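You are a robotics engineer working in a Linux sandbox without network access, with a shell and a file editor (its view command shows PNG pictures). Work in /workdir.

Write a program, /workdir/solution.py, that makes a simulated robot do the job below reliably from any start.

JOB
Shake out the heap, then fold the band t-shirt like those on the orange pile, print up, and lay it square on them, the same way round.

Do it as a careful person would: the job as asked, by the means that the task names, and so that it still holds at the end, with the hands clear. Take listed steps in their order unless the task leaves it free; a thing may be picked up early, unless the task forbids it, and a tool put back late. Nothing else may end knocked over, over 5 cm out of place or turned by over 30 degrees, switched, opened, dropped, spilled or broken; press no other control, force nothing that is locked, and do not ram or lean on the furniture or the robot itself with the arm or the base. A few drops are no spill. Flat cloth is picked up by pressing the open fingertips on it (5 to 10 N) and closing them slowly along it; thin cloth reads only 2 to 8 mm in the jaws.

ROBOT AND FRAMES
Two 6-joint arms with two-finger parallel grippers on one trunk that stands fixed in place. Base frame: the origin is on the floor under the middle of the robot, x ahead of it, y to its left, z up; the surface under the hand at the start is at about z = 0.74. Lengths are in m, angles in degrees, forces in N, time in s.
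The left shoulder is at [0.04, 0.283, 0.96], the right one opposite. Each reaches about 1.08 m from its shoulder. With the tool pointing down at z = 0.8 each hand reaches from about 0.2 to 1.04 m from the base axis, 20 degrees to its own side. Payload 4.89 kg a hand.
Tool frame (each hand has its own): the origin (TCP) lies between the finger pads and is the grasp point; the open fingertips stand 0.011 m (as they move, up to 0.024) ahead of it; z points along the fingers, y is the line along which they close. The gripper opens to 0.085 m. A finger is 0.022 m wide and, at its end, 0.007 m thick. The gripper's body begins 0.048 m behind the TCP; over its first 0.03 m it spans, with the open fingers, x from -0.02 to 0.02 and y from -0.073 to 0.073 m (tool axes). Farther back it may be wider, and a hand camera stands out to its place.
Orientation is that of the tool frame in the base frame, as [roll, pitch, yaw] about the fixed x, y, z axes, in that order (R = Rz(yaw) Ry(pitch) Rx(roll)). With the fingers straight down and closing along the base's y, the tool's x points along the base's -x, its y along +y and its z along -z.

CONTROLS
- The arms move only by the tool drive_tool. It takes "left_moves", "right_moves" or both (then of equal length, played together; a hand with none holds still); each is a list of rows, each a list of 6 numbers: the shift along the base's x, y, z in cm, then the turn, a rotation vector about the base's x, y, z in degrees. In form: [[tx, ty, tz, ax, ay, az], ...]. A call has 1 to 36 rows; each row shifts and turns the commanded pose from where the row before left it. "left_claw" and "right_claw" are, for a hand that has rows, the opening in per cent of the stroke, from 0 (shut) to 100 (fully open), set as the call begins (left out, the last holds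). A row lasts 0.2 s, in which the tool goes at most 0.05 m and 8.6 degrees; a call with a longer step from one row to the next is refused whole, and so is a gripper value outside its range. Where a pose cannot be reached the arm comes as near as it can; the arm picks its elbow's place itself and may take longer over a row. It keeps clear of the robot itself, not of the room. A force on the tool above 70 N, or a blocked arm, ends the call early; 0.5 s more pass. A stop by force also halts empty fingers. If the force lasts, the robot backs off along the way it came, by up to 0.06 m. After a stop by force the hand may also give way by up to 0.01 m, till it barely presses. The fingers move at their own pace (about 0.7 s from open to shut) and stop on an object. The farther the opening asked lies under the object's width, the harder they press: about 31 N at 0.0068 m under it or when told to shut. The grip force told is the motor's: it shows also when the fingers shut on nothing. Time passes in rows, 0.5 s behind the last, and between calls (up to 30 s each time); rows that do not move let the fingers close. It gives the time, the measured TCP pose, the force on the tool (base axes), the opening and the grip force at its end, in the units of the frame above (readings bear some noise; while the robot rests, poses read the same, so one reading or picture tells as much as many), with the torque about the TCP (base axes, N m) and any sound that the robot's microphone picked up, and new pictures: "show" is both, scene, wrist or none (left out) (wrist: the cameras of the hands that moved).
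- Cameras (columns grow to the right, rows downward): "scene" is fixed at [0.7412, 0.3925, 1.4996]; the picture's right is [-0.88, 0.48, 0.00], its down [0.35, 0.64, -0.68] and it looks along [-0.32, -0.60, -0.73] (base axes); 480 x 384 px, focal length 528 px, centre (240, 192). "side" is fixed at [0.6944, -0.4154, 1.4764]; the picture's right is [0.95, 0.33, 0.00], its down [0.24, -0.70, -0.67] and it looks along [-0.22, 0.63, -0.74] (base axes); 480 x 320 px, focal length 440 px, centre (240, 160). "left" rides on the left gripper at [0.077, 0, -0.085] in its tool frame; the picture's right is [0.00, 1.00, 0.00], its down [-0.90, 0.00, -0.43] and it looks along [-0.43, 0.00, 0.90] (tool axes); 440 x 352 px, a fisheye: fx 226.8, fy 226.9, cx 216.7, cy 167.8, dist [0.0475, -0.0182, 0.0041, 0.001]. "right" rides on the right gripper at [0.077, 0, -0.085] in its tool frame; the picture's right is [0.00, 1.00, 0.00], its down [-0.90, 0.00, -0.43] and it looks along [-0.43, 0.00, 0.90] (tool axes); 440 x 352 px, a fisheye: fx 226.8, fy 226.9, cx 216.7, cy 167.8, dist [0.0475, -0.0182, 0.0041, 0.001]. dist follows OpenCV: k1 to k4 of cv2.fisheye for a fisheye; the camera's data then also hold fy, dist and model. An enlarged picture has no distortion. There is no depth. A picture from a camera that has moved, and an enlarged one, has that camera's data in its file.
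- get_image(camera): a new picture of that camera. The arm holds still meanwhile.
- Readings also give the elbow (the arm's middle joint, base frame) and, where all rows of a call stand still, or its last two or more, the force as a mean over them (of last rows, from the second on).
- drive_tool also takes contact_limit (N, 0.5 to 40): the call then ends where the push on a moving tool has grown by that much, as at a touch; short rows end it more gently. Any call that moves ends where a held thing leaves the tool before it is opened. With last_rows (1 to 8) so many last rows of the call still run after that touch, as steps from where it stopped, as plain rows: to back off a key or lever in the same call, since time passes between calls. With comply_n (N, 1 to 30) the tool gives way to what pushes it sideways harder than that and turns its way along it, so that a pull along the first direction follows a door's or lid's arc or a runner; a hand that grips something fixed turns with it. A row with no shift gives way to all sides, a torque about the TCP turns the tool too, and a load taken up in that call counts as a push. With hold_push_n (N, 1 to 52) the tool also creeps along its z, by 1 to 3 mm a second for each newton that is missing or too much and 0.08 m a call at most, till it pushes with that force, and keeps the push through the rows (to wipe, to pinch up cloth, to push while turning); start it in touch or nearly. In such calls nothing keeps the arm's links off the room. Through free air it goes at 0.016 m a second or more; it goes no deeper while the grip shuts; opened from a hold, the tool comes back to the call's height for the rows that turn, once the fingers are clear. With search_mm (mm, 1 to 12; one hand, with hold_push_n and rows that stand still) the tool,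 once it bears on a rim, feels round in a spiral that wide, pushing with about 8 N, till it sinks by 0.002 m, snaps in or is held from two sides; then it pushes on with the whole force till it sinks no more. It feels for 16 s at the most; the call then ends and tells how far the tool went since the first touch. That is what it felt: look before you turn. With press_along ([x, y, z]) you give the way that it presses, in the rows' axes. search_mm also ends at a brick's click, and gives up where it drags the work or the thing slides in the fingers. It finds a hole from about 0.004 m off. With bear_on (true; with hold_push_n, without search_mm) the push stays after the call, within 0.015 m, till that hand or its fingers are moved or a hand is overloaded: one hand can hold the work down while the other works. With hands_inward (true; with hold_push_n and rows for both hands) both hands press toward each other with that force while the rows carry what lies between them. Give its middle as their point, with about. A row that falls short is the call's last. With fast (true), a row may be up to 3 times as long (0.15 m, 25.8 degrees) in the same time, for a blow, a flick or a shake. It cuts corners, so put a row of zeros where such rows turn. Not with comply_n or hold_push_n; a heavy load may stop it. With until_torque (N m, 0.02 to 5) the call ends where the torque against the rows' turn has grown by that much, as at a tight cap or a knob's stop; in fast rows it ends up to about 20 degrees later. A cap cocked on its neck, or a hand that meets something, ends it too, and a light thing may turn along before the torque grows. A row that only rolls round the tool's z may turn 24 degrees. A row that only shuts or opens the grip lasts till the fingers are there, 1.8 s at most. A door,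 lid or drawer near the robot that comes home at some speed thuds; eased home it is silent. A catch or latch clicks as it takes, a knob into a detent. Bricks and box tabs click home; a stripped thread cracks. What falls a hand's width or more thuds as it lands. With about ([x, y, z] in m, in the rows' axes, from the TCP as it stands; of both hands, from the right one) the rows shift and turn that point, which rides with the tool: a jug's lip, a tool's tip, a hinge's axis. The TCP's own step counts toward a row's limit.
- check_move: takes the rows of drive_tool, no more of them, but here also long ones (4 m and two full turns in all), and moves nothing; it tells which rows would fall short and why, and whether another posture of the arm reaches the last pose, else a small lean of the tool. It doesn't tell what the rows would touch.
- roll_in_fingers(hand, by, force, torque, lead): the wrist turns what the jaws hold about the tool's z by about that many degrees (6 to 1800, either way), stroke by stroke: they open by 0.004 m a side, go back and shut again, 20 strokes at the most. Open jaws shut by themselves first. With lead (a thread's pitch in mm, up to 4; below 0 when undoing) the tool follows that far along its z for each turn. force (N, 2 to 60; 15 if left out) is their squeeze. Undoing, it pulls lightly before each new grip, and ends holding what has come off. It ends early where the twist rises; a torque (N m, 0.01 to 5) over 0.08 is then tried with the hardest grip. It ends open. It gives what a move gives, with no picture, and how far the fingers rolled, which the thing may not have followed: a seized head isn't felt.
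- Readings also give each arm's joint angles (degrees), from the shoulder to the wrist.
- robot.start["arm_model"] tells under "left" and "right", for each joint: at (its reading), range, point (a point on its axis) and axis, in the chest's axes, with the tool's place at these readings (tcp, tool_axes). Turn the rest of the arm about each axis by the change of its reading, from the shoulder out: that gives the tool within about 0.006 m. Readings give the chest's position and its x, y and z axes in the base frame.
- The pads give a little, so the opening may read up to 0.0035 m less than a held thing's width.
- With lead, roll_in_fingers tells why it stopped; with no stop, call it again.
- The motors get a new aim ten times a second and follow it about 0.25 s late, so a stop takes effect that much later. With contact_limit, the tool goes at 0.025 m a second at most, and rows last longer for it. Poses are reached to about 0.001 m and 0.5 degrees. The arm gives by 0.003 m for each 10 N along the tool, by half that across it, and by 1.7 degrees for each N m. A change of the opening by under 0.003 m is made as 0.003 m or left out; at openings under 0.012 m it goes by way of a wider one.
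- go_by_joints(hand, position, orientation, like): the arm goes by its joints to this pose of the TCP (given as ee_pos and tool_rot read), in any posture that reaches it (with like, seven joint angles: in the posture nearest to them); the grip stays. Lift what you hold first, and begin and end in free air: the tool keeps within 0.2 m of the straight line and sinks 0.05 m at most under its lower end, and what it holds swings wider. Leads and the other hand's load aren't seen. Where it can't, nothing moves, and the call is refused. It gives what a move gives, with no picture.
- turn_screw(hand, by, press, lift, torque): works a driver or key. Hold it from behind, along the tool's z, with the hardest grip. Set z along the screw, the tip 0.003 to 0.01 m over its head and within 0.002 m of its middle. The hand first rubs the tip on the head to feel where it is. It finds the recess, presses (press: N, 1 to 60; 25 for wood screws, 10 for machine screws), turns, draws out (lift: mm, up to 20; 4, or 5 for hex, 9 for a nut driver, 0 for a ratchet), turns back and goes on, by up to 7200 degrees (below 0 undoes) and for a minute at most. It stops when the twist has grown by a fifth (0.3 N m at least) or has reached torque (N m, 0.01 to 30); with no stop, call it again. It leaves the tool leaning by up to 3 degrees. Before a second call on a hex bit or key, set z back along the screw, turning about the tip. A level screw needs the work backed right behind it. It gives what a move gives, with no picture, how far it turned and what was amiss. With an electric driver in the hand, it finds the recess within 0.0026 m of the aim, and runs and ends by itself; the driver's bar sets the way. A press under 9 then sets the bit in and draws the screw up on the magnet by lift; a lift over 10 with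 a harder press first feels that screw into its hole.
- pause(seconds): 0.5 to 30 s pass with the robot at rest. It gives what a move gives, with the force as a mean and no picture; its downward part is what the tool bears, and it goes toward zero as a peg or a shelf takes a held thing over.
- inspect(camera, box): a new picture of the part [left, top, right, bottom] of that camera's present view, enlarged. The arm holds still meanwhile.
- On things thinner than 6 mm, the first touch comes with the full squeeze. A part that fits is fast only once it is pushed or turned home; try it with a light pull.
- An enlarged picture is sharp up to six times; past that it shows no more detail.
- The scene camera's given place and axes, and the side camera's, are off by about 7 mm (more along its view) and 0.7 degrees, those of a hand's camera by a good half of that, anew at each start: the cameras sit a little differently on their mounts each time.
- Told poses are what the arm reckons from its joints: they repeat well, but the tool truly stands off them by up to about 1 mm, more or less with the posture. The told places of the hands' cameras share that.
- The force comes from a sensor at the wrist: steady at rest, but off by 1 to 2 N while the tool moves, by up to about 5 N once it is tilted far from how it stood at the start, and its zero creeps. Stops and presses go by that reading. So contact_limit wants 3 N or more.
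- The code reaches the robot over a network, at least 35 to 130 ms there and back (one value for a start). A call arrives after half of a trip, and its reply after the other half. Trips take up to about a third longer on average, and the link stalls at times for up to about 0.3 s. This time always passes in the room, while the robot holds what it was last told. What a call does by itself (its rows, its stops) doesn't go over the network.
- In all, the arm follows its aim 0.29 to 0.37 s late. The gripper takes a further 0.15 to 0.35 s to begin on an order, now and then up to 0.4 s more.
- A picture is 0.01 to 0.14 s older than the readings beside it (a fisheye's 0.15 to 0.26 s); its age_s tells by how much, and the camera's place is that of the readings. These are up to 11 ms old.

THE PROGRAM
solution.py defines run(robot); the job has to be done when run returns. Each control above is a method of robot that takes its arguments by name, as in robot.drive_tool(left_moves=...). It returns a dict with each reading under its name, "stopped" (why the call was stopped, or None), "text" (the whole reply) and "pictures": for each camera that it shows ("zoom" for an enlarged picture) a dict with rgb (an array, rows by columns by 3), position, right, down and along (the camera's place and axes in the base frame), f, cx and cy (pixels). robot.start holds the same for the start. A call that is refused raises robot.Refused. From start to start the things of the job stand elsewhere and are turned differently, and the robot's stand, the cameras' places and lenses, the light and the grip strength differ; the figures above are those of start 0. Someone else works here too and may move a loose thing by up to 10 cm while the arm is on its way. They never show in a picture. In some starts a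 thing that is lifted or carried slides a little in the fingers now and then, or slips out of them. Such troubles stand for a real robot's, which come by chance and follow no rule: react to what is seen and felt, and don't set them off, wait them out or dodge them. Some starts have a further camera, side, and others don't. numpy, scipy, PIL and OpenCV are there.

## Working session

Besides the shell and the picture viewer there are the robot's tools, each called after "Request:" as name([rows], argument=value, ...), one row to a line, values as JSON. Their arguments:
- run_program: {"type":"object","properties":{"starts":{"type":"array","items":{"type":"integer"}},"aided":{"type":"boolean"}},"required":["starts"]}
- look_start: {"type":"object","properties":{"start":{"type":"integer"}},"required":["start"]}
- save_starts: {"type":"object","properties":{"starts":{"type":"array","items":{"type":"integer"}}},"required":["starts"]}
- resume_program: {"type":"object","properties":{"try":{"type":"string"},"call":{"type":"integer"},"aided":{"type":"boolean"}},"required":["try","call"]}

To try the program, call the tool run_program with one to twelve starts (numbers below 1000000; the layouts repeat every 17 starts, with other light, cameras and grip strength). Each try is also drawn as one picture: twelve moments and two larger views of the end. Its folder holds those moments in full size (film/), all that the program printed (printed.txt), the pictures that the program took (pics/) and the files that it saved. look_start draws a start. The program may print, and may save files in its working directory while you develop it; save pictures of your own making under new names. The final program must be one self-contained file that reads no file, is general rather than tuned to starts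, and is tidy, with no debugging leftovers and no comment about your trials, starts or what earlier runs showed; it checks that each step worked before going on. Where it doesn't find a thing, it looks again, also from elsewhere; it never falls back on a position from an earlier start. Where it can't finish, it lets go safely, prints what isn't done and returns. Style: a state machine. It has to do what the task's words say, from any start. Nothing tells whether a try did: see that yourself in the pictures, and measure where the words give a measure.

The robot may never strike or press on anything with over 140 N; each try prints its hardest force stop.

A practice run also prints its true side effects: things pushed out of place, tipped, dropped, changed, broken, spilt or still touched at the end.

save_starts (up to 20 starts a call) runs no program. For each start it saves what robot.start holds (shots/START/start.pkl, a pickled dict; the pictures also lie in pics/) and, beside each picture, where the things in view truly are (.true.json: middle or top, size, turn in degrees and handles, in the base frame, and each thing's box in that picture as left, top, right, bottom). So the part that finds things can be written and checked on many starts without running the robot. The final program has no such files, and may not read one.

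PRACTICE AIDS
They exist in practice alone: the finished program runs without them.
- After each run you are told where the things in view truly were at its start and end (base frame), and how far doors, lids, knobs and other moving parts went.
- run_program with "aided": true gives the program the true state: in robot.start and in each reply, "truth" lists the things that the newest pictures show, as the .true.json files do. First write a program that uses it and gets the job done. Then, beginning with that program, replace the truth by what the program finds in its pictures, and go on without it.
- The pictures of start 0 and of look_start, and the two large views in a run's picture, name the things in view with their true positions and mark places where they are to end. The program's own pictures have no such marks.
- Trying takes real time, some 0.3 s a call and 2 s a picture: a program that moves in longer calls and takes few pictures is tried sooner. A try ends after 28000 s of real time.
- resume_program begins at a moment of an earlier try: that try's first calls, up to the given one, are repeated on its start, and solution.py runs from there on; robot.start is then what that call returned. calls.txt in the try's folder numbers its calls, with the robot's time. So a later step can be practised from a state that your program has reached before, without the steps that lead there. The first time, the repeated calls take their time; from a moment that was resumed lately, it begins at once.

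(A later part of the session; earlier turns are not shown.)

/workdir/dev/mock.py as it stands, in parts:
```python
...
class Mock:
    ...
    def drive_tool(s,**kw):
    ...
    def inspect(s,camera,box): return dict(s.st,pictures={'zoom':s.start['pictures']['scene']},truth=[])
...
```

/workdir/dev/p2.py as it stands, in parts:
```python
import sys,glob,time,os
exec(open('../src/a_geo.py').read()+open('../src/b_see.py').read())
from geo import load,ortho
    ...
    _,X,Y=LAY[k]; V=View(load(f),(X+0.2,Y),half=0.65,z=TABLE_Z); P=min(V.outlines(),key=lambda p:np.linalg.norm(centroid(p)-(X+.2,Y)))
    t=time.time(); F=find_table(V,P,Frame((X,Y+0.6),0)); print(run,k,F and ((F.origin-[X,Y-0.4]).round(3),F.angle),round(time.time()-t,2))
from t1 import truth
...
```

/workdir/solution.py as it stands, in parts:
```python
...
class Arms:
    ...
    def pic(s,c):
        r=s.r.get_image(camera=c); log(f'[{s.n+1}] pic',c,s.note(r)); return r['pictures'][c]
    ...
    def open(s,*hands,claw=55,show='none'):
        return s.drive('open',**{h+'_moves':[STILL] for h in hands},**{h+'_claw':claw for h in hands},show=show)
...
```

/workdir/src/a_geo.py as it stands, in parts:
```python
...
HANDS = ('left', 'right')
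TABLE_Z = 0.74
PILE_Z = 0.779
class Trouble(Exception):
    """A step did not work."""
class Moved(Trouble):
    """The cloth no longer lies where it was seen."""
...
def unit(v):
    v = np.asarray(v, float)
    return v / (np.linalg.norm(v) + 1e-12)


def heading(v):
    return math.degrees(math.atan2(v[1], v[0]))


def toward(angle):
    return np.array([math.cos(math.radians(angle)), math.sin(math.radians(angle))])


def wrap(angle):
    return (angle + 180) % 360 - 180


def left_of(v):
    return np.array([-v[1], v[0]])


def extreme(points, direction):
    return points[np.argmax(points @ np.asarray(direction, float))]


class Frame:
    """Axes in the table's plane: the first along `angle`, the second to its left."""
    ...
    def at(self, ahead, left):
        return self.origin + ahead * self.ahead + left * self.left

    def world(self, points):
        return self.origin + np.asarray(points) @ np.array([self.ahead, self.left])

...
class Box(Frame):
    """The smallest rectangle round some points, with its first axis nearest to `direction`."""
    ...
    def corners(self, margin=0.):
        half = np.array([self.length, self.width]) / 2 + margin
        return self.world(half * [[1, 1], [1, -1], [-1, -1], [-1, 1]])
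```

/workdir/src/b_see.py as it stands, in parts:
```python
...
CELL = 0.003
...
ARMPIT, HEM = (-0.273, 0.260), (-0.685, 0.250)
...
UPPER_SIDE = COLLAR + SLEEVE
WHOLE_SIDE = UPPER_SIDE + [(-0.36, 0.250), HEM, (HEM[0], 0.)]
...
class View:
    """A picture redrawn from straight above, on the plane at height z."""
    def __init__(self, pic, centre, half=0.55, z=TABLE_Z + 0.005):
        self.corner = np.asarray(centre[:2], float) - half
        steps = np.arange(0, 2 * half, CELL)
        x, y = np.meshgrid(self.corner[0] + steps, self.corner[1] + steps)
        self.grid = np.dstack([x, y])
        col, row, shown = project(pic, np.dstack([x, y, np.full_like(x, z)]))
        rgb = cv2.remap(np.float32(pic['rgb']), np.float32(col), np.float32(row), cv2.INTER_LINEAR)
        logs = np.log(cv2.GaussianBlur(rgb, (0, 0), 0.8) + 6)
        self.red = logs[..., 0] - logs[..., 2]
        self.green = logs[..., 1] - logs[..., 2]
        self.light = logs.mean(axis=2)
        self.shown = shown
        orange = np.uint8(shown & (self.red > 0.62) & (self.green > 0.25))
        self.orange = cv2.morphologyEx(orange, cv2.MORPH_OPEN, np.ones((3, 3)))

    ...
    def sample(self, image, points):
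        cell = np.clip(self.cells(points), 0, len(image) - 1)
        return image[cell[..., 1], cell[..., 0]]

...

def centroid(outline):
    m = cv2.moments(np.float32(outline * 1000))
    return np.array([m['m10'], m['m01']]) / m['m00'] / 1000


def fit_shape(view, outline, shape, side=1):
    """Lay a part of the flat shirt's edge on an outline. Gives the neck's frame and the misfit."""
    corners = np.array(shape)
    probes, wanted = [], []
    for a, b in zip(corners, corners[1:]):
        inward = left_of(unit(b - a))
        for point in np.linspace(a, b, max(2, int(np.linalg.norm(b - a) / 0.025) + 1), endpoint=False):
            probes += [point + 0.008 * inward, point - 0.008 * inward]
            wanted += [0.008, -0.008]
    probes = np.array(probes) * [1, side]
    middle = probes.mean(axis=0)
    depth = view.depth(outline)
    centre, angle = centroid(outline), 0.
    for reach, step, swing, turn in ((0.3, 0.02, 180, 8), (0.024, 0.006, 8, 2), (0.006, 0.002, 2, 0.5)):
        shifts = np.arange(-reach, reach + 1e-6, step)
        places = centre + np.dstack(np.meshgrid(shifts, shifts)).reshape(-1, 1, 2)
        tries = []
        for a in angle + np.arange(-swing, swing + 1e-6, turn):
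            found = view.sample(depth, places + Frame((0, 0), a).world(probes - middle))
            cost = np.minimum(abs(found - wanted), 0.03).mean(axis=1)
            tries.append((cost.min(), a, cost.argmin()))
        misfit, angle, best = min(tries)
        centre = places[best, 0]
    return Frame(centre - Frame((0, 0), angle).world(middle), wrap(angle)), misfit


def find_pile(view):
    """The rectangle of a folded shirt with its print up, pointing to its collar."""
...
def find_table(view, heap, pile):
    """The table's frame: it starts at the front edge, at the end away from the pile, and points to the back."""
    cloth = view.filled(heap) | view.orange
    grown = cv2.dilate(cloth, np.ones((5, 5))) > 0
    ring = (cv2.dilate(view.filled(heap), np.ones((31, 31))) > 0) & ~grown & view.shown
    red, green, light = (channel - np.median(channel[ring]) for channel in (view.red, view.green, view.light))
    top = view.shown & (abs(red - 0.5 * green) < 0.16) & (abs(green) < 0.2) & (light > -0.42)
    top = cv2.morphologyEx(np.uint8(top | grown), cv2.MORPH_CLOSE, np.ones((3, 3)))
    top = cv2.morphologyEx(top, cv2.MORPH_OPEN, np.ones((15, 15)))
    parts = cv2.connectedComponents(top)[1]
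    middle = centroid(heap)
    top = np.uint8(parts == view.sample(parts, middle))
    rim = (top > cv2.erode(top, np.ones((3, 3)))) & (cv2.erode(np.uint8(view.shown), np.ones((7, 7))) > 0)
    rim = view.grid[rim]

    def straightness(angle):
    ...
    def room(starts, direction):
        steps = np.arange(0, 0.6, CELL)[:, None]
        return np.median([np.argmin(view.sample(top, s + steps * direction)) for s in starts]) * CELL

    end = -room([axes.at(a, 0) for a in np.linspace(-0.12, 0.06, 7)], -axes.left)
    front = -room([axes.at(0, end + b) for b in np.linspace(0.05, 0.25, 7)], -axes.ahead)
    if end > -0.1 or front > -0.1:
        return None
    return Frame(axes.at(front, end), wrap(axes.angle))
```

```bash
cd /workdir/src; python - <<'E'
s=open('b_see.py').read()
s=s.replace("""    top = view.shown & (abs(red - 0.5 * green) < 0.16) & (abs(green) < 0.2) & (light > -0.42)
""","""    top = view.shown & (cv2.GaussianBlur(red, (0, 0), 1.5) < 0.09) & (abs(green) < 0.2) & (light > -0.55)
""")
s=s.replace("""    grown = cv2.dilate(cloth, np.ones((5, 5))) > 0
""","""    grown = cv2.dilate(cloth, np.ones((9, 9))) > 0
""")
s=s.replace('''"""The table's frame: it starts at the front edge, at the end away from the pile, and points to the back."""''','''"""The frame of the work place: on the table's front edge, pointing to the back."""''')
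s=s.replace("return Frame(axes.at(front, end), wrap(axes.angle))","return Frame(axes.at(front, end + 0.4), wrap(axes.angle))")
s=s.replace("""        self.shown = shown
""","""        self.shown = shown
        self.clear = shown & (row < 1.13 * pic['cy'])  # a hand's fingers hide the rows below
""")
s=s.replace('''def centroid(outline):''','''def centroid(outline):''')
s=s.replace('''def fit_shape(''','''def edge(points, axis, place, sign, spread=0.006):
    """How far an outline reaches across `axis`, to the side `sign`, at a place along it."""
    near = points[abs(points[:, axis] - place) < spread, 1 - axis]
    if not len(near):
        raise Trouble('the shirt is not shaped as expected')
    return sign * np.max(sign * near)


def edge_line(points, places, sign):
    """A straight line through one long side of an outline."""
    return np.poly1d(np.polyfit(places, [edge(points, 0, place, sign) for place in places], 1))


def changed(before, now, point):
    """The share of the area round a point in which two views disagree about the cloth."""
    near = now.clear & (np.linalg.norm(now.grid - point, axis=2) < 0.06)
    slack = np.ones((9, 9))
    was_cloth = before.sample(cv2.erode(before.orange, slack), now.grid) > 0
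    was_bare = before.sample(cv2.dilate(before.orange, slack), now.grid) == 0
    wrong = np.where(now.orange > 0, was_bare, was_cloth)
    return wrong[near].mean() if near.any() else 0.


def fit_shape(''')
open('b_see.py','w').write(s)
E
cat > c_arm.py <<'E'
# ---------------------------------------------------------------- arms
# A pose is [x, y, z, yaw, tilt] of the shut fingertips. At yaw 0 the fingers close along the base's y;
# tilt tips them forward. Near the ends of its reach a hand also leans away from or toward its arm's base.

UP = np.array([0., 0., 1.])
RAISE = np.array([0., 0., 1., 0., 0.])
STILL = [0.] * 6
TIP = 0.0232
SIDE = {'left': 1, 'right': -1}
BASE = {hand: np.array([0.06, 0.42 * side, 0.96]) for hand, side in SIDE.items()}
LONGEST, NEAREST = 0.798, 0.31
PINCH_CLAW = 55


def turning(axis, degrees):
    return cv2.Rodrigues(np.asarray(axis, float) * math.radians(degrees))[0]


def tool_axes(hand, pose, lean=0.):
    out = unit(pose[:2] - BASE[hand][:2])
    return (turning([out[1], -out[0], 0], lean) @ turning(UP, pose[3]) @ turning([0, -1, 0], pose[4])
            @ np.diag([-1., 1., -1.]))


def tool_point(pose, axes):
    return pose[:3] - TIP * axes[:, 2] + UP * (0.011 * abs(axes[2, 0]) + 0.025 * abs(axes[2, 1]))


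def extension(hand, pose, lean=0.):
    """How far the arm has to stretch, and how far its wrist is from the axis of its base."""
    axes = tool_axes(hand, pose, lean)
    wrist = tool_point(pose, axes) - 0.242 * axes[:, 2] - BASE[hand]
    radius = math.hypot(wrist[0], wrist[1])
    plane = math.atan2(wrist[1], wrist[0]) + SIDE[hand] * math.asin(min(1., 0.134 / radius))
    normal = SIDE[hand] * np.array([math.sin(plane), -math.cos(plane), 0])
    forearm_end = wrist - 0.134 * normal - 0.1 * SIDE[hand] * unit(np.cross(normal, axes[:, 2]))
    return np.linalg.norm(forearm_end), radius


def lean_for(hand, pose):
    """The least lean with which a pose lies within the arm's reach."""
    stretch, radius = extension(hand, pose)
    if radius < NEAREST:
        return next((a for a in range(-2, -50, -2) if extension(hand, pose, a)[1] >= NEAREST), -50)
    best = (stretch, 0)
    for lean in range(3, 112, 3):
        if best[0] < LONGEST:
            break
        best = min(best, (extension(hand, pose, lean)[0], lean))
    return best[1]


def pinch_pose(hand, point, yaw, tilt=0., z=TABLE_Z):
    """A pose within reach, near the asked one, in which both fingertips meet the table together."""
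    off = wrap(yaw - heading(point - BASE[hand][:2]))
    forward = 1 if abs(off) < 90 else -1
    spare = abs(off) if forward > 0 else 180 - abs(off)
    choices = []
    for swing in range(0, 91, 10):
        for extra in range(-35, 36, 5):
            pose = np.r_[point, z, yaw - np.sign(off) * forward * min(swing, spare), tilt + extra]
            stretch, radius = extension(hand, pose)
            if stretch < LONGEST and radius >= NEAREST and abs(pose[4]) <= 36:
                choices.append((swing + abs(extra), pose))
        if choices and min(cost for cost, _ in choices) <= swing + 10:
            break
    return min(choices, key=lambda choice: choice[0])[1] if choices else None


def look_pose(hand, point, z, yaw):
    """A pose at height z whose camera has the point in the middle of its clear view."""
    pose = np.r_[point, z, yaw, 0.]
    for _ in range(8):
        axes = tool_axes(hand, pose, lean_for(hand, pose))
        camera = tool_point(pose, axes) + axes @ [0.077, 0, -0.085]
        ray = axes @ [-0.165, 0, 0.986]
        seen = camera + ray * (TABLE_Z - camera[2]) / min(ray[2], -0.5)
        pose[:2] += 0.4 * (point - seen[:2])
    return pose


class Arms:
    """Moves the hands along paths of poses and keeps track of what they hold."""

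    def __init__(self, robot):
        self.robot = robot
        self.last = robot.start
        self.holding = set()
        self.point, self.axes, self.pose, self.lean = {}, {}, {}, {}
        for hand in HANDS:
            self.pose[hand] = np.zeros(5)
            self.read(hand)
            self.pose[hand][3] = heading(self.axes[hand][:, 1]) - 90
            self.lean[hand] = 0

    def read(self, hand):
        self.point[hand] = np.array(self.last[hand + '_ee_pos'], float)
        self.axes[hand] = Rotation.from_euler('xyz', self.last[hand + '_tool_rot'], degrees=True).as_matrix()
        self.pose[hand][:3] += self.point[hand] - tool_point(self.pose[hand], self.axes[hand])

    def rows(self, paths, speed):
        """Rows that lead the hands through their poses together. A pose may leave out its last numbers."""
        scale = 3 if speed > 0.245 else 1
        rows = {hand: [] for hand in paths}
        for index in range(max(map(len, paths.values()))):
            goals, leans, count = {}, {}, 1
            for hand, path in paths.items():
                goal = self.pose[hand].copy()
                if index < len(path):
                    goal[:len(path[index])] = path[index]
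                goals[hand], leans[hand] = goal, lean_for(hand, goal)
                change = np.r_[goal - self.pose[hand], leans[hand] - self.lean[hand]]
                count = max(count, math.ceil(np.linalg.norm(change[:3]) / (0.2 * speed) - 1e-6),
                            math.ceil(np.linalg.norm(change[3:]) / (8.2 * scale)))
            for share in np.arange(1, count + 1) / count:
                steps = {}
                for hand in paths:
                    pose = self.pose[hand] + share * (goals[hand] - self.pose[hand])
                    lean = self.lean[hand] + share * (leans[hand] - self.lean[hand])
                    needed = lean_for(hand, pose)
                    if needed:
                        lean = max(lean, needed) if needed > 0 else min(lean, needed)
                    axes = tool_axes(hand, pose, lean)
                    point = tool_point(pose, axes)
                    turn = Rotation.from_matrix(axes @ self.axes[hand].T).as_rotvec(degrees=True)
                    steps[hand] = np.r_[100 * (point - self.point[hand]), turn]
                    self.point[hand], self.axes[hand] = point, axes
                size = max(max(np.linalg.norm(s[:3]) / 4.99, np.linalg.norm(s[3:]) / 8.55) for s in steps.values())
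                parts = max(1, math.ceil(size / scale))
                for hand in paths:
                    rows[hand] += [np.round(steps[hand] / parts, 4).tolist()] * parts
            self.pose.update(goals)
            self.lean.update(leans)
        return rows

    def drive(self, rows, claw=None, **options):
        if claw is not None:
            options.update({hand + '_claw': claw for hand in rows if hand not in self.holding})
        self.last = self.robot.drive_tool(**{hand + '_moves': rows[hand] for hand in rows}, **options)
        return self.last

    def move(self, speed=0.24, rest=0, claw=None, look=False, press=False, contact_limit=None, **paths):
        """Go along the paths; `claw` is for the empty hands. Gives the moved hands' pictures if asked."""
        rows = {hand: moves + [STILL] * rest for hand, moves in self.rows(paths, speed).items()}
        options = {'contact_limit': contact_limit} if contact_limit else {'fast': speed > 0.245}
        count = max(map(len, rows.values()))
        for first in range(0, count, 36):
            show = 'wrist' if look and first + 36 >= count else 'none'
            reply = self.drive({hand: rows[hand][first:first + 36] for hand in rows}, claw, show=show, **options)
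            if reply['stopped']:
                break
        miss = max(np.linalg.norm(self.point[hand] - reply[hand + '_ee_pos']) for hand in paths)
        if reply['stopped'] or miss > (0.02 if press else 0.003):
            for hand in paths:
                self.read(hand)
        self.check_hold()
        if not contact_limit and (reply['stopped'] or miss > 0.02):
            raise Trouble('a move ended early')
        return reply.get('pictures')

    def check_hold(self):
        lost = {hand for hand in self.holding if self.last[hand + '_opening'] < 0.001}
        self.holding -= lost
        if lost:
            raise Trouble('the cloth is not in the fingers')

    def claws(self, hands, claw):
        self.drive({hand: [STILL] for hand in hands}, claw)

    def release(self, *hands):
        self.holding -= set(hands)
        self.claws(hands, PINCH_CLAW)

    def pinch(self, poses, view, firm=False):
        """Pinch up the cloth at the poses, provided that it still lies as in the view."""
        if any(pose is None for pose in poses.values()):
            raise Trouble('the cloth is out of reach')
        pictures = self.move(0.55, claw=PINCH_CLAW, look=True,
                             **{hand: [pose + 0.07 * RAISE] for hand, pose in poses.items()})
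        for hand, pose in poses.items():
            if changed(view, View(pictures[hand], pose, 0.07), pose[:2]) > 0.2:
                raise Moved('the cloth was moved')
            self.read(hand)
        self.move(press=True, **{hand: [pose + h * RAISE for h in (0.02, 0.005, 0)] for hand, pose in poses.items()})
        self.claws(poses, 0)
        weak = [hand for hand in poses if self.last[hand + '_finger_force'] < 13]
        if firm and weak:
            self.move(press=True, **{hand: [poses[hand] + 0.003 * RAISE] for hand in weak})
            self.claws(weak, 17)
            self.claws(weak, 0)
        self.holding |= set(poses)
        self.check_hold()

    def span(self):
        return np.linalg.norm(self.pose['left'][:3] - self.pose['right'][:3])


E
cat > d_job.py <<'E'
# ---------------------------------------------------------------- the job

TIP_INSET = 0.04
SHOULDER_GRIP = 0.163
FAR_FOLD = 0.40
HEM_OUT = True
LONG_ALLOWANCE = 0.008
SLEEVE_ALLOWANCE = 0.016
CARRY = 'corner'
CARRY_LIFT = 0.02


def arc(start, end, rise, z_start, z_end):
    """Points of a flattened half circle from one place on the table to another."""
    radius = np.linalg.norm(end - start) / 2
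    angles = np.radians([30, 60, 90, 120, 150, 168, 180])
    shares = (1 - np.cos(angles)) / 2
    return [np.r_[start + s * (end - start), z_start + s * (z_end - z_start) + rise * radius * math.sin(a)]
            for s, a in zip(shares, angles)]


class Job:
    """Each state is a method that does one step and gives the next state."""

    def __init__(self, robot):
        self.robot = robot
        self.arms = Arms(robot)
        self.table = self.pile = self.shirt = self.view = self.outline = self.grip = None
        self.rounds = 0

    # -- helpers

    def see_shirt(self, picture, near, z=TABLE_Z + 0.005):
        self.view = View(picture, near, z=z)
        outlines = self.view.outlines(without=self.pile.corners(0.03))
        if not outlines:
            raise Trouble('the shirt is not in sight')
        self.outline = max(outlines, key=lambda o: cv2.pointPolygonTest(np.float32(o), tuple(map(float, near)), True))
        self.shirt = centroid(self.outline)

    def look(self, point, height=1.3, z=TABLE_Z + 0.005):
        """Raise the empty hands, and look at the shirt with the right one and at the pile with the left one."""
        goals = {'left': look_pose('left', self.pile.origin, 1.17, self.table.angle),
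                 'right': look_pose('right', point, height, self.table.angle)}
        paths = {}
        for hand, goal in goals.items():
            pose = self.arms.pose[hand]
            paths[hand] = [np.r_[pose[:2], max(pose[2], 0.9)], goal]
        pictures = self.arms.move(0.55, rest=1, look=True, **paths)
        self.pile = find_pile(View(pictures['left'], self.pile.origin, 0.4, PILE_Z - 0.004)) or self.pile
        self.see_shirt(pictures['right'], point, z)

    def park(self):
        return np.array([0.45, -0.62, 1.12, 0., 0.])

    # -- states

    def survey(self):
        """Find the heap, the pile and the table."""
        for left, right in (((0.55, 0.5), (0.66, -0.15)), ((0.75, 0.25), (0.55, -0.5)), ((0.45, 0.75), (0.75, 0.1))):
            places = {'left': np.array(left), 'right': np.array(right)}
            pictures = self.arms.move(0.55, rest=1, claw=100, look=True,
                                      **{hand: [look_pose(hand, places[hand], 1.3, 0)] for hand in HANDS})
            for hand in HANDS:
                self.pile = self.pile or find_pile(View(pictures[hand], places[hand], 0.7, PILE_Z - 0.004))
            if self.pile is None:
                continue
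            try:
                self.see_shirt(pictures['right'], places['right'])
            except Trouble:
                continue
            self.table = Frame(self.shirt, self.pile.angle)
            self.look(self.shirt)
            self.table = find_table(self.view, self.outline, self.pile)
            if self.table:
                return self.choose_tip
        raise Trouble('the heap, the pile or the table was not found')

    def choose_tip(self):
        """Choose the end of the cloth that sticks out farthest."""
        tip = self.outline[np.argmax(np.linalg.norm(self.outline - self.shirt, axis=1))]
        inward = unit(self.shirt - tip)
        self.grip = tip + TIP_INSET * inward, heading(inward)
        return self.lift

    def lift(self):
        """Lift the shirt by one point till it hangs free, and lay out its lowest end as a tail."""
        arms, table = self.arms, self.table
        self.rounds += 1
        point, yaw = self.grip
        azimuth = heading(point - BASE['left'][:2])
        arms.move(0.6, right=[self.park()])
        arms.pinch({'left': pinch_pose('left', point, azimuth + wrap(2 * (yaw - azimuth)) / 2)}, self.view, firm=True)
        start = table.local((0, 0))[1] - 0.06
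        arms.move(0.45, rest=1, left=[np.r_[point, 1.0], table.pose(0.14, start, 1.55, -45)])
        pictures = arms.move(0.4, look=True, claw=100,
                             left=[table.pose(0.18, start + 0.12, 1.47, -55), table.pose(0.31, start + 0.6, 1.15, -90)],
                             right=[[0.5, -0.5, 1.15], table.pose(0.15, start + 0.02, 1.12, 90, -10)])
        self.see_shirt(pictures['right'], table.at(0.2, start + 0.25))
        return self.take_tail

    def take_tail(self):
        """Take the tail's tip, spread the shirt between the hands and lay it down."""
        arms, table = self.arms, self.table
        held = arms.pose['left']
        tip = self.outline[np.argmax(np.linalg.norm(self.outline - held[:2], axis=1) * (
            table.local(self.outline)[:, 1] < table.local(held[:2])[1] - 0.2))]
        inward = unit(held[:2] - tip)
        arms.pinch({'right': pinch_pose('right', tip + 0.02 * inward, heading(inward))}, self.view, firm=True)
        half = (arms.span() + 0.05) / 2
        arms.move(0.4, left=[held + 0.05 * RAISE, table.pose(0.1, 0.12 + half, 1.28, -90)],
                  right=[arms.pose['right'] + 0.16 * RAISE, table.pose(0.1, 0.12 - half, 1.28, 90)])
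        left, right = self.tauten(0.86)
        arms.move(0.35, left=[table.pose(*p, -90) for p in ((0.05, left, 1.2), (0.3, left, 1.0), (0.36, left - 0.07, 0.82))],
                  right=[table.pose(*p, 90) for p in ((0.05, right, 1.2), (0.32, right, 0.96), (0.43, right + 0.05, 0.78))])
        arms.release('left')
        return self.find_shoulder

    def tauten(self, most):
        """Part the hands till the cloth pulls. Gives their places along the table for a light tension."""
        arms, table = self.arms, self.table
        more = (most - arms.span()) / 2
        if more > 0:
            arms.move(contact_limit=3.5, **{hand: [arms.pose[hand][:2] + SIDE[hand] * more * table.left] for hand in HANDS})
        return [table.local(arms.pose[hand][:2])[1] - 0.007 * SIDE[hand] for hand in HANDS]

    def find_shoulder(self):
        """Go on if the shirt lies print up with a shoulder free and the hem corner below it is held."""
        arms, table = self.arms, self.table
        point = table.at(0.22, 0.15)
        pictures = arms.move(0.55, rest=1, claw=100, look=True, left=[
            np.r_[arms.pose['left'][:2] + 0.04 * table.left, 0.95], look_pose('left', point, 1.17, table.angle - 20)])
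        self.see_shirt(pictures['left'], point)
        fits = {side: fit_shape(self.view, self.outline, UPPER_SIDE, side) for side in (1, -1)}
        side = min(fits, key=lambda s: fits[s][1])
        neck, misfit = fits[side]
        printed = len(self.view.label(self.outline)) * CELL ** 2 > 0.0006
        held = arms.pose['right'][:2]
        dbg('diag', side, round(misfit, 4), printed, neck.angle, neck.local(held).round(3))
        if misfit < 0.006 and side == 1 and printed and np.linalg.norm(neck.local(held) - HEM) < 0.2:
            reach = edge(neck.local(self.outline), 1, SHOULDER_GRIP, 1)
            self.grip = neck.at(reach - 0.018, SHOULDER_GRIP), wrap(neck.angle + 170)
            return self.shake
        if misfit < 0.006 and printed != (side == 1):
            self.grip = neck.at(-0.11, 0.26 * side), neck.angle + 90
        else:
            end = 1 if self.rounds % 2 and misfit >= 0.006 else -1
            tip = extreme(self.outline, table.left) if end > 0 else held
            near = self.outline[abs(np.linalg.norm(self.outline - tip, axis=1) - 0.08) < 0.02]
            self.grip = (near.mean(axis=0) if len(near) else tip), table.angle + 90
        arms.release('right')
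        arms.move(0.5, right=[arms.pose['right'] + 0.15 * RAISE])
        return self.lift

    def shake(self):
        """Hold the shirt by a shoulder and the hem, shake it and lay it print down with that side folded in."""
        arms, table = self.arms, self.table
        arms.pinch({'left': pinch_pose('left', *self.grip)}, self.view, firm=True)
        half = min(arms.span(), 0.57) / 2
        high = {'left': 1.29, 'right': 1.37}
        arms.move(0.4, **{hand: [np.r_[arms.pose[hand][:2], 0.96],
                                 table.pose(0.05, SIDE[hand] * half, high[hand], -90 * SIDE[hand])] for hand in HANDS})
        along = dict(zip(HANDS, self.tauten(0.65)))

        def path(hand, *places):
            return [np.r_[table.at(ahead, along[hand]), z] for ahead, z in places]

        arms.move(0.65, rest=2, **{hand: path(hand, *((a, high[hand]) for a in (0.15, 0, 0.15, 0, -0.19))) for hand in HANDS})
        far = FAR_FOLD
        out = ((far + 0.085, 0.775), (far + 0.09, 0.765), (far + 0.06, 0.81)) if HEM_OUT else ((far + 0.045, 0.81),)
        arms.move(0.3, left=path('left', (-0.16, 1.25), (far - 0.04, 0.80), (far, 0.76), (far, 0.752)),
                  right=path('right', (-0.16, 1.33), (far - 0.01, 0.86), *out,
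                             (far + 0.01, 0.825), (far - 0.04, 0.80), (far - 0.065, 0.757)))
        arms.release(*HANDS)
        return self.fold_side

    def fold_side(self):
        """Fold the near side over, by the cuff and the hem corner."""
        arms, table = self.arms, self.table
        self.look(table.at(0.15, 0.03), 1.33)
        neck, misfit = fit_shape(self.view, self.outline, WHOLE_SIDE)
        dbg('flat', round(misfit, 4), neck.angle, table.local(neck.origin).round(3), zoom='right')
        if misfit > 0.0125 or len(self.view.label(self.outline)) * CELL ** 2 > 0.0006:
            raise Trouble('the shirt does not lie flat')
        neck = fit_shape(self.view, self.outline, UPPER_SIDE + [(-0.45, 0.25)])[0]
        shape = neck.local(self.outline)
        far = edge_line(shape, np.linspace(-0.08, -0.6, 14), -1)
        dbg('far', far(-0.08).round(3), far(-0.6).round(3), [edge(shape, 0, s, -1).round(3).item() for s in (-0.05, -0.1, -0.2, -0.3, -0.4, -0.5, -0.6)])
        grips = {'left': extreme(shape, (0.1, 1)) - (0.03, 0.028), 'right': extreme(shape, (-1, 1)) + (0.02, -0.016)}
        width = {'left': self.width + SLEEVE_ALLOWANCE, 'right': self.width - 0.008}
        arms.pinch({hand: pinch_pose(hand, neck.world(grips[hand]), neck.angle - 90 - 90 * SIDE[hand]) for hand in HANDS},
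                   self.view)
        pull = max(0.02, table.local(neck.at(-0.6, far(-0.6) + self.width))[0] - 0.05)
        paths = {}
        for hand, (along, across) in grips.items():
            start = neck.at(along, across + pull)
            end = neck.at(along, 2 * (far(along) + width[hand]) - across + pull)
            paths[hand] = [np.r_[neck.at(along, across + 0.01), 0.755], np.r_[start, 0.76]] + arc(start, end, 0.8, 0.76, 0.758)
        arms.move(0.3, **paths)
        arms.release(*HANDS)
        return self.fold_length

    width = 0.28
    length = 0.358

    def fold_length(self):
        """Fold the collar half over the hem half, so that the print comes on top."""
        arms, table = self.arms, self.table
        self.look(table.at(0.19, 0.02), 1.25, TABLE_Z + 0.01)
        box = Box(self.outline, table.left)
        dbg('strip', box.angle, round(box.length, 3), round(box.width, 3), round(box.fill, 3), zoom='right')
        if not (0.62 < box.length < 0.75 and 0.23 < box.width < 0.34 and box.fill > 0.8):
            raise Trouble('the sides are not folded straight')
        shape = box.local(self.outline)
        top = shape[:, 0].max()
        near, far = (edge_line(shape, np.linspace(top - 0.07, top - 0.62, 14), sign) for sign in (1, -1))
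        middle = (near + far) / 2
        strip = Frame(box.at(top, middle(top)), box.angle + math.degrees(middle[1]))
        shape = strip.local(self.outline)
        dbg('widths', [(edge(shape, 0, s, 1) - edge(shape, 0, s, -1)).round(3).item() for s in (-0.06, -0.1, -0.2, -0.3, -0.4, -0.5, -0.6)])
        grips = {}
        for sign in (1, -1):
            across = edge(shape, 0, -0.07, sign) - 0.024 * sign
            grips[sign] = np.array([edge(shape, 1, across, 1) - 0.016, across])
        crease = -self.length + LONG_ALLOWANCE

        def places(sign, shift):
            along, across = grips[sign]
            across += 0.004 * sign
            return strip.at(along - shift, across), strip.at(2 * crease - along - shift, across)

        def strain(choice):
            far_hand, near_hand = choice
            return max(np.linalg.norm(place - BASE[hand][:2])
                       for hand, sign in ((far_hand, -1), (near_hand, 1)) for place in places(sign, 0))

        far_hand, near_hand = min((HANDS, HANDS[::-1]), key=strain)
        dbg('far hand', far_hand, round(strain((far_hand, near_hand)), 3))
        yaw = strip.angle - 90
        poses = {far_hand: pinch_pose(far_hand, strip.world(grips[-1]), yaw, 0, TABLE_Z + 0.001),
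                 near_hand: pinch_pose(near_hand, strip.world(grips[1]), yaw, 25, TABLE_Z + 0.001)}
        if any(pose is None for pose in poses.values()):
            raise Trouble('the shoulders are out of reach')
        arms.move(0.55, **{hand: [np.r_[pose[:2] + 0.13 * SIDE[hand] * table.left, 0.97, pose[3:]]] for hand, pose in poses.items()})
        arms.pinch(poses, self.view)
        paths = {}
        for hand, sign, tilt in ((far_hand, -1, 0), (near_hand, 1, 25)):
            start, end = places(sign, 0)
            paths[hand] = [np.r_[start, 0.76]] + [np.r_[p, yaw, tilt] for p in arc(start, end, 0.8, 0.765, 0.762)]
        arms.move(0.3, **paths)
        arms.release(*HANDS)
        away = np.r_[-0.015 * strip.ahead, 0, 0, 0]
        arms.move(0.4, **{hand: [arms.pose[hand] + away + h * RAISE for h in (0.02, 0.14)] for hand in HANDS})
        self.shirt = strip.at(crease - self.length / 2, 0)
        return self.carry

    def carry(self):
        """Draw the folded shirt flat over the table and onto the pile."""
        arms, table = self.arms, self.table
        self.look(self.shirt, 1.17, TABLE_Z + 0.018)
        pile = self.pile
        pack = Box(self.outline, -table.left)
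        label = self.view.label(self.outline)
        dbg('pack', pack.angle, round(pack.length, 3), round(pack.width, 3), round(pack.fill, 3), pack.local(label).mean(0).round(3), round(len(label) * CELL ** 2, 4), zoom='right')
        dbg('pile', pile.origin.round(3), round(pile.angle, 1), round(pile.length, 3), round(pile.width, 3))
        if not (0.3 < pack.length < 0.42 and 0.23 < pack.width < 0.35):
            raise Trouble('the fold is not square')
        shape = pack.local(self.outline)
        across = edge(shape, 0, -pack.length / 2 + 0.04, 1) - 0.028 if CARRY == 'corner' else 0.
        grip = np.array([edge(shape, 1, across, -1) + 0.018, across])
        arms.move(0.6, right=[self.park()])
        arms.pinch({'left': pinch_pose('left', pack.world(grip), pack.angle + 90, 0, TABLE_Z + 0.003)}, self.view, firm=True)
        offset = heading(-grip)
        trail = (0.0167 + grip @ grip) / np.linalg.norm(grip)
        start, end = pack.world(grip), pile.world(grip)

        def route(swing):
            back = toward(pile.angle + offset)
            if CARRY == 'corner':
                knots = [start, table.at(0.36, 0.16), end + 0.55 * back + swing * left_of(back), end + 0.2 * back, end]
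            else:
                lane = pile.at(0.42, swing)
                knots = [start, table.at(0.36, 0.22), table.at(0.42, table.local(lane)[1] - 0.1), lane, pile.at(0.2, swing * 0.4), pile.at(-0.02, 0), end]
            points = np.vstack([np.linspace(a, b, max(2, round(np.linalg.norm(b - a) / 0.04)), endpoint=False) for a, b in zip(knots, knots[1:])] + [end])
            angles = [pack.angle + offset]
            for a, b in zip(points, points[1:]):
                angles.append(angles[-1] - math.degrees((b - a) @ left_of(toward(angles[-1])) / trail))
            return points, np.array(angles) - offset

        swing = min(np.arange(-0.1, 0.21, 0.01), key=lambda s: abs(route(s)[1][-1] - pile.angle))
        points, angles = route(swing)
        dbg('swing', round(swing, 2), round(angles[-1] - pile.angle, 1), round(trail, 3))
        first = arms.pose['left'].copy()
        path = []
        for index, (point, angle) in enumerate(zip(points, angles)):
            local = pile.local(point)
            gap = np.linalg.norm(np.maximum(abs(local) - (pile.length / 2, pile.width / 2), 0))
            z = np.interp(gap, (0.06, 0.2), (PILE_Z + CARRY_LIFT, 0.758))
            z = min(z, PILE_Z + 0.012 + 0.35 * np.linalg.norm(point - end))
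            path.append(np.r_[point, z, first[3] + angle - pack.angle, first[4] * max(0, 1 - index / 8)])
        third = len(path) // 3
        arms.move(left=path[:third])
        watch = look_pose('right', table.at(0.15, 0.42), 1.25, table.angle + 40)
        watch[:2] = table.at(0.1, 0.0); watch[4] = 22
        watch[3] = table.angle + 75
        arms.move(0.6, right=[watch], look=True, claw=100)
        dbg('at', points[third - 1].round(3), round(angles[third - 1]))
        for a, b in ((third, 2 * third), (2 * third, len(path) - 5), (len(path) - 5, len(path))):
            arms.move(left=path[a:b], right=[[]], look=True)
            dbg('at', points[b - 1].round(3), round(angles[b - 1]))
        arms.release('left')
        away = np.r_[-0.015 * pile.ahead, 0, 0, 0]
        arms.move(0.4, left=[arms.pose['left'] + away + h * RAISE for h in (0.025, 0.14)])
        return self.check

    def check(self):
        pile = self.pile
        pictures = self.arms.move(0.55, rest=1, claw=100, look=True, left=[look_pose('left', pile.origin, 1.17, pile.angle)])
        view = View(pictures['left'], pile.origin, 0.4, PILE_Z + 0.01)
        outline = view.outlines()[0]
        shape = pile.local(outline)
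        label = pile.local(view.label(outline))
        dbg('final', shape.min(0).round(3), shape.max(0).round(3), label.mean(0).round(3), round(len(label) * CELL ** 2, 4), zoom='left', say=True)
        return None

    def recover(self):
        """Set down what is held, and begin again from how the shirt lies."""
        arms, table = self.arms, self.table
        if len(arms.holding) == 1 and arms.pose[min(arms.holding)][2] > 0.9:
            hand, = arms.holding
            other = HANDS[1 - HANDS.index(hand)]
            arms.move(0.5, **{other: [arms.pose[other] + 0.1 * RAISE, [0.45, 0.62 * SIDE[other], 1.2]]})
            arms.move(0.4, **{hand: [np.r_[table.at(0.15, -0.15 * SIDE[hand]), 1.5], np.r_[table.at(0.25, 0.2 * SIDE[hand]), 0.85]]})
        arms.release(*HANDS)
        self.look(table.at(0.2, 0.))
        return self.choose_tip


def run(robot):
    job = Job(robot)
    state = job.survey
    troubles = 0
    while state:
        try:
            state = state()
        except Trouble as trouble:
            dbg('TROUBLE', state.__name__, trouble, say=True)
            troubles += 1
            state = job.recover if troubles < 2 else None
        if job.rounds > 2:
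            break
E
cat > ../dev/hook.py <<'E'


# ---- development hooks
import time
LOG=open('log.txt','w'); DEV={}
LAY={0:0.2172,1:-0.0494,2:0.1049,3:0.1436,4:0.1371,5:0.0835,6:0.1151,7:0.3316,8:0.3356,9:0.1293,10:0.4488,11:0.1902,12:0.4494,13:0.2977,14:0.1028,15:0.2201,16:0.1841}
def log(*a): print(*a,file=LOG,flush=True)
def dbg(*a,zoom=None,say=False):
    log('   *',*a)
    if say: print(*a)
    if zoom: DEV['robot'].inspect(camera=zoom,box=[70,0,370,220])
class Spy:
    def __init__(s,r): s.r=r; s.start=r.start; s.Refused=r.Refused; s.n=0; s.clock=r.start['clock']
    def __getattr__(s,name):
        def call(**kw):
            import sys
            t=time.time(); r=getattr(s.r,name)(**kw); s.n+=1; f=sys._getframe(1); tags=[]
            while f and f.f_code.co_name not in ('run','_run'):
                if f.f_code.co_name not in ('drive','move'): tags.append(f.f_code.co_name)
                f=f.f_back
            o=f"[{s.n}] {'/'.join(tags[::-1])}"
            if name=='drive_tool':
                o+=f" n{len(kw.get('left_moves') or kw.get('right_moves'))} clk {r['clock']} (+{r['clock']-s.clock:.1f}) real {time.time()-t:.0f}"; s.clock=r['clock']
                if r['stopped']: o+=' STOP '+r['stopped'][:120]
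                for h in HANDS:
                    if h+'_moves' in kw: o+=f" | {h[0]} {r[h+'_ee_pos']} F{r[h+'_ft_force']} op {r[h+'_opening']} ff {r[h+'_finger_force']}"
            else: o+=' '+name
            if name in ('drive_tool','check_move'): o+=' '+' '.join(l for l in r['text'].split('\n') if not l.startswith(('clock','left_','right_','chest','stopped')) and 'joints allow' not in l)
            for x in r.get('truth',[]) if r.get('pictures') else []:
                if x['name']=='band t-shirt': o+='\n      T '+str({a:b for a,b in x.items() if a not in ('name','box')})
            log(o); return r
        return call
_changed=changed
def changed(*a):
    v=_changed(*a); log('   * changed',round(float(v),3)); return v
_run=run
def run(robot):
    y=robot.start['left_ee_pos'][1]; k=min(LAY,key=lambda k:abs(LAY[k]-y))
    globals().update(VAR.get(k,{})); log('layout',k,VAR.get(k)); DEV['robot']=Spy(robot)
    _run(DEV['robot'])
E
cat > ../dev/var.py <<'E'
def V(i,h,c,l): return dict(TIP_INSET=i,HEM_OUT=h,CARRY=c,CARRY_LIFT=l)
VAR={0:V(.03,True,'corner',.02),2:V(.045,False,'corner',.02),3:V(.06,True,'mid',.06),4:V(.03,False,'corner',.05),5:V(.045,True,'mid',.06),
7:V(.06,False,'mid',.10),8:V(.03,True,'mid',.10),9:V(.045,False,'mid',.06),10:V(.06,True,'corner',.05),12:V(.03,False,'corner',.02),13:V(.045,True,'corner',.05),15:V(.06,False,'mid',.10),16:V(.045,True,'mid',.08)}
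E
cat > ../dev/build.sh <<'E'
cd /workdir; cat src/a_geo.py src/b_see.py src/c_arm.py src/d_job.py dev/hook.py dev/var.py > solution.py
E
sh ../dev/build.sh; cd ../dev; sed -i 's/\[X,Y-0.4\]/[X,Y]/' p2.py; python p2.py | head -24
```

```text
005 0 (array([-0.003, -0.002]), np.float64(0.0)) 0.01
005 2 (array([-0.002, -0.   ]), np.float64(0.0)) 0.01
005 3 (array([-0.012,  0.011]), np.float64(0.5)) 0.01
005 4 (array([-0.002, -0.005]), np.float64(0.0)) 0.01
005 5 (array([-0.009, -0.003]), np.float64(0.0)) 0.01
005 7 (array([0.   , 0.005]), np.float64(0.0)) 0.01
005 8 (array([-0.008,  0.008]), np.float64(1.5)) 0.01
005 9 (array([-0.009, -0.003]), np.float64(1.0)) 0.01
005 10 (array([-0.008, -0.007]), np.float64(0.5)) 0.01
005 12 (array([-0.002,  0.007]), np.float64(0.5)) 0.01
005 13 (array([-0.011,  0.   ]), np.float64(0.0)) 0.01
005 15 (array([-0.009, -0.   ]), np.float64(-0.5)) 0.01
004 0 (array([ 0.   , -0.001]), np.float64(-0.5)) 0.01
004 2 (array([-0.009,  0.004]), np.float64(0.0)) 0.01
004 4 (array([-0.004, -0.005]), np.float64(0.0)) 0.01
004 5 (array([-0.008, -0.   ]), np.float64(0.0)) 0.01
004 7 (array([-0.002,  0.007]), np.float64(0.5)) 0.01
004 8 (array([-0.008,  0.013]), np.float64(1.0)) 0.01
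004 9 (array([-0.005, -0.008]), np.float64(1.0)) 0.01
004 10 (array([-0.004, -0.011]), np.float64(0.5)) 0.01
004 12 (array([0.003, 0.013]), np.float64(0.0)) 0.01
004 13 (array([-0.011, -0.007]), np.float64(0.0)) 0.01
004 14 (array([-0.005, -0.004]), np.float64(0.0)) 0.01
004 15 (array([-0.012,  0.006]), np.float64(-1.0)) 0.01
```

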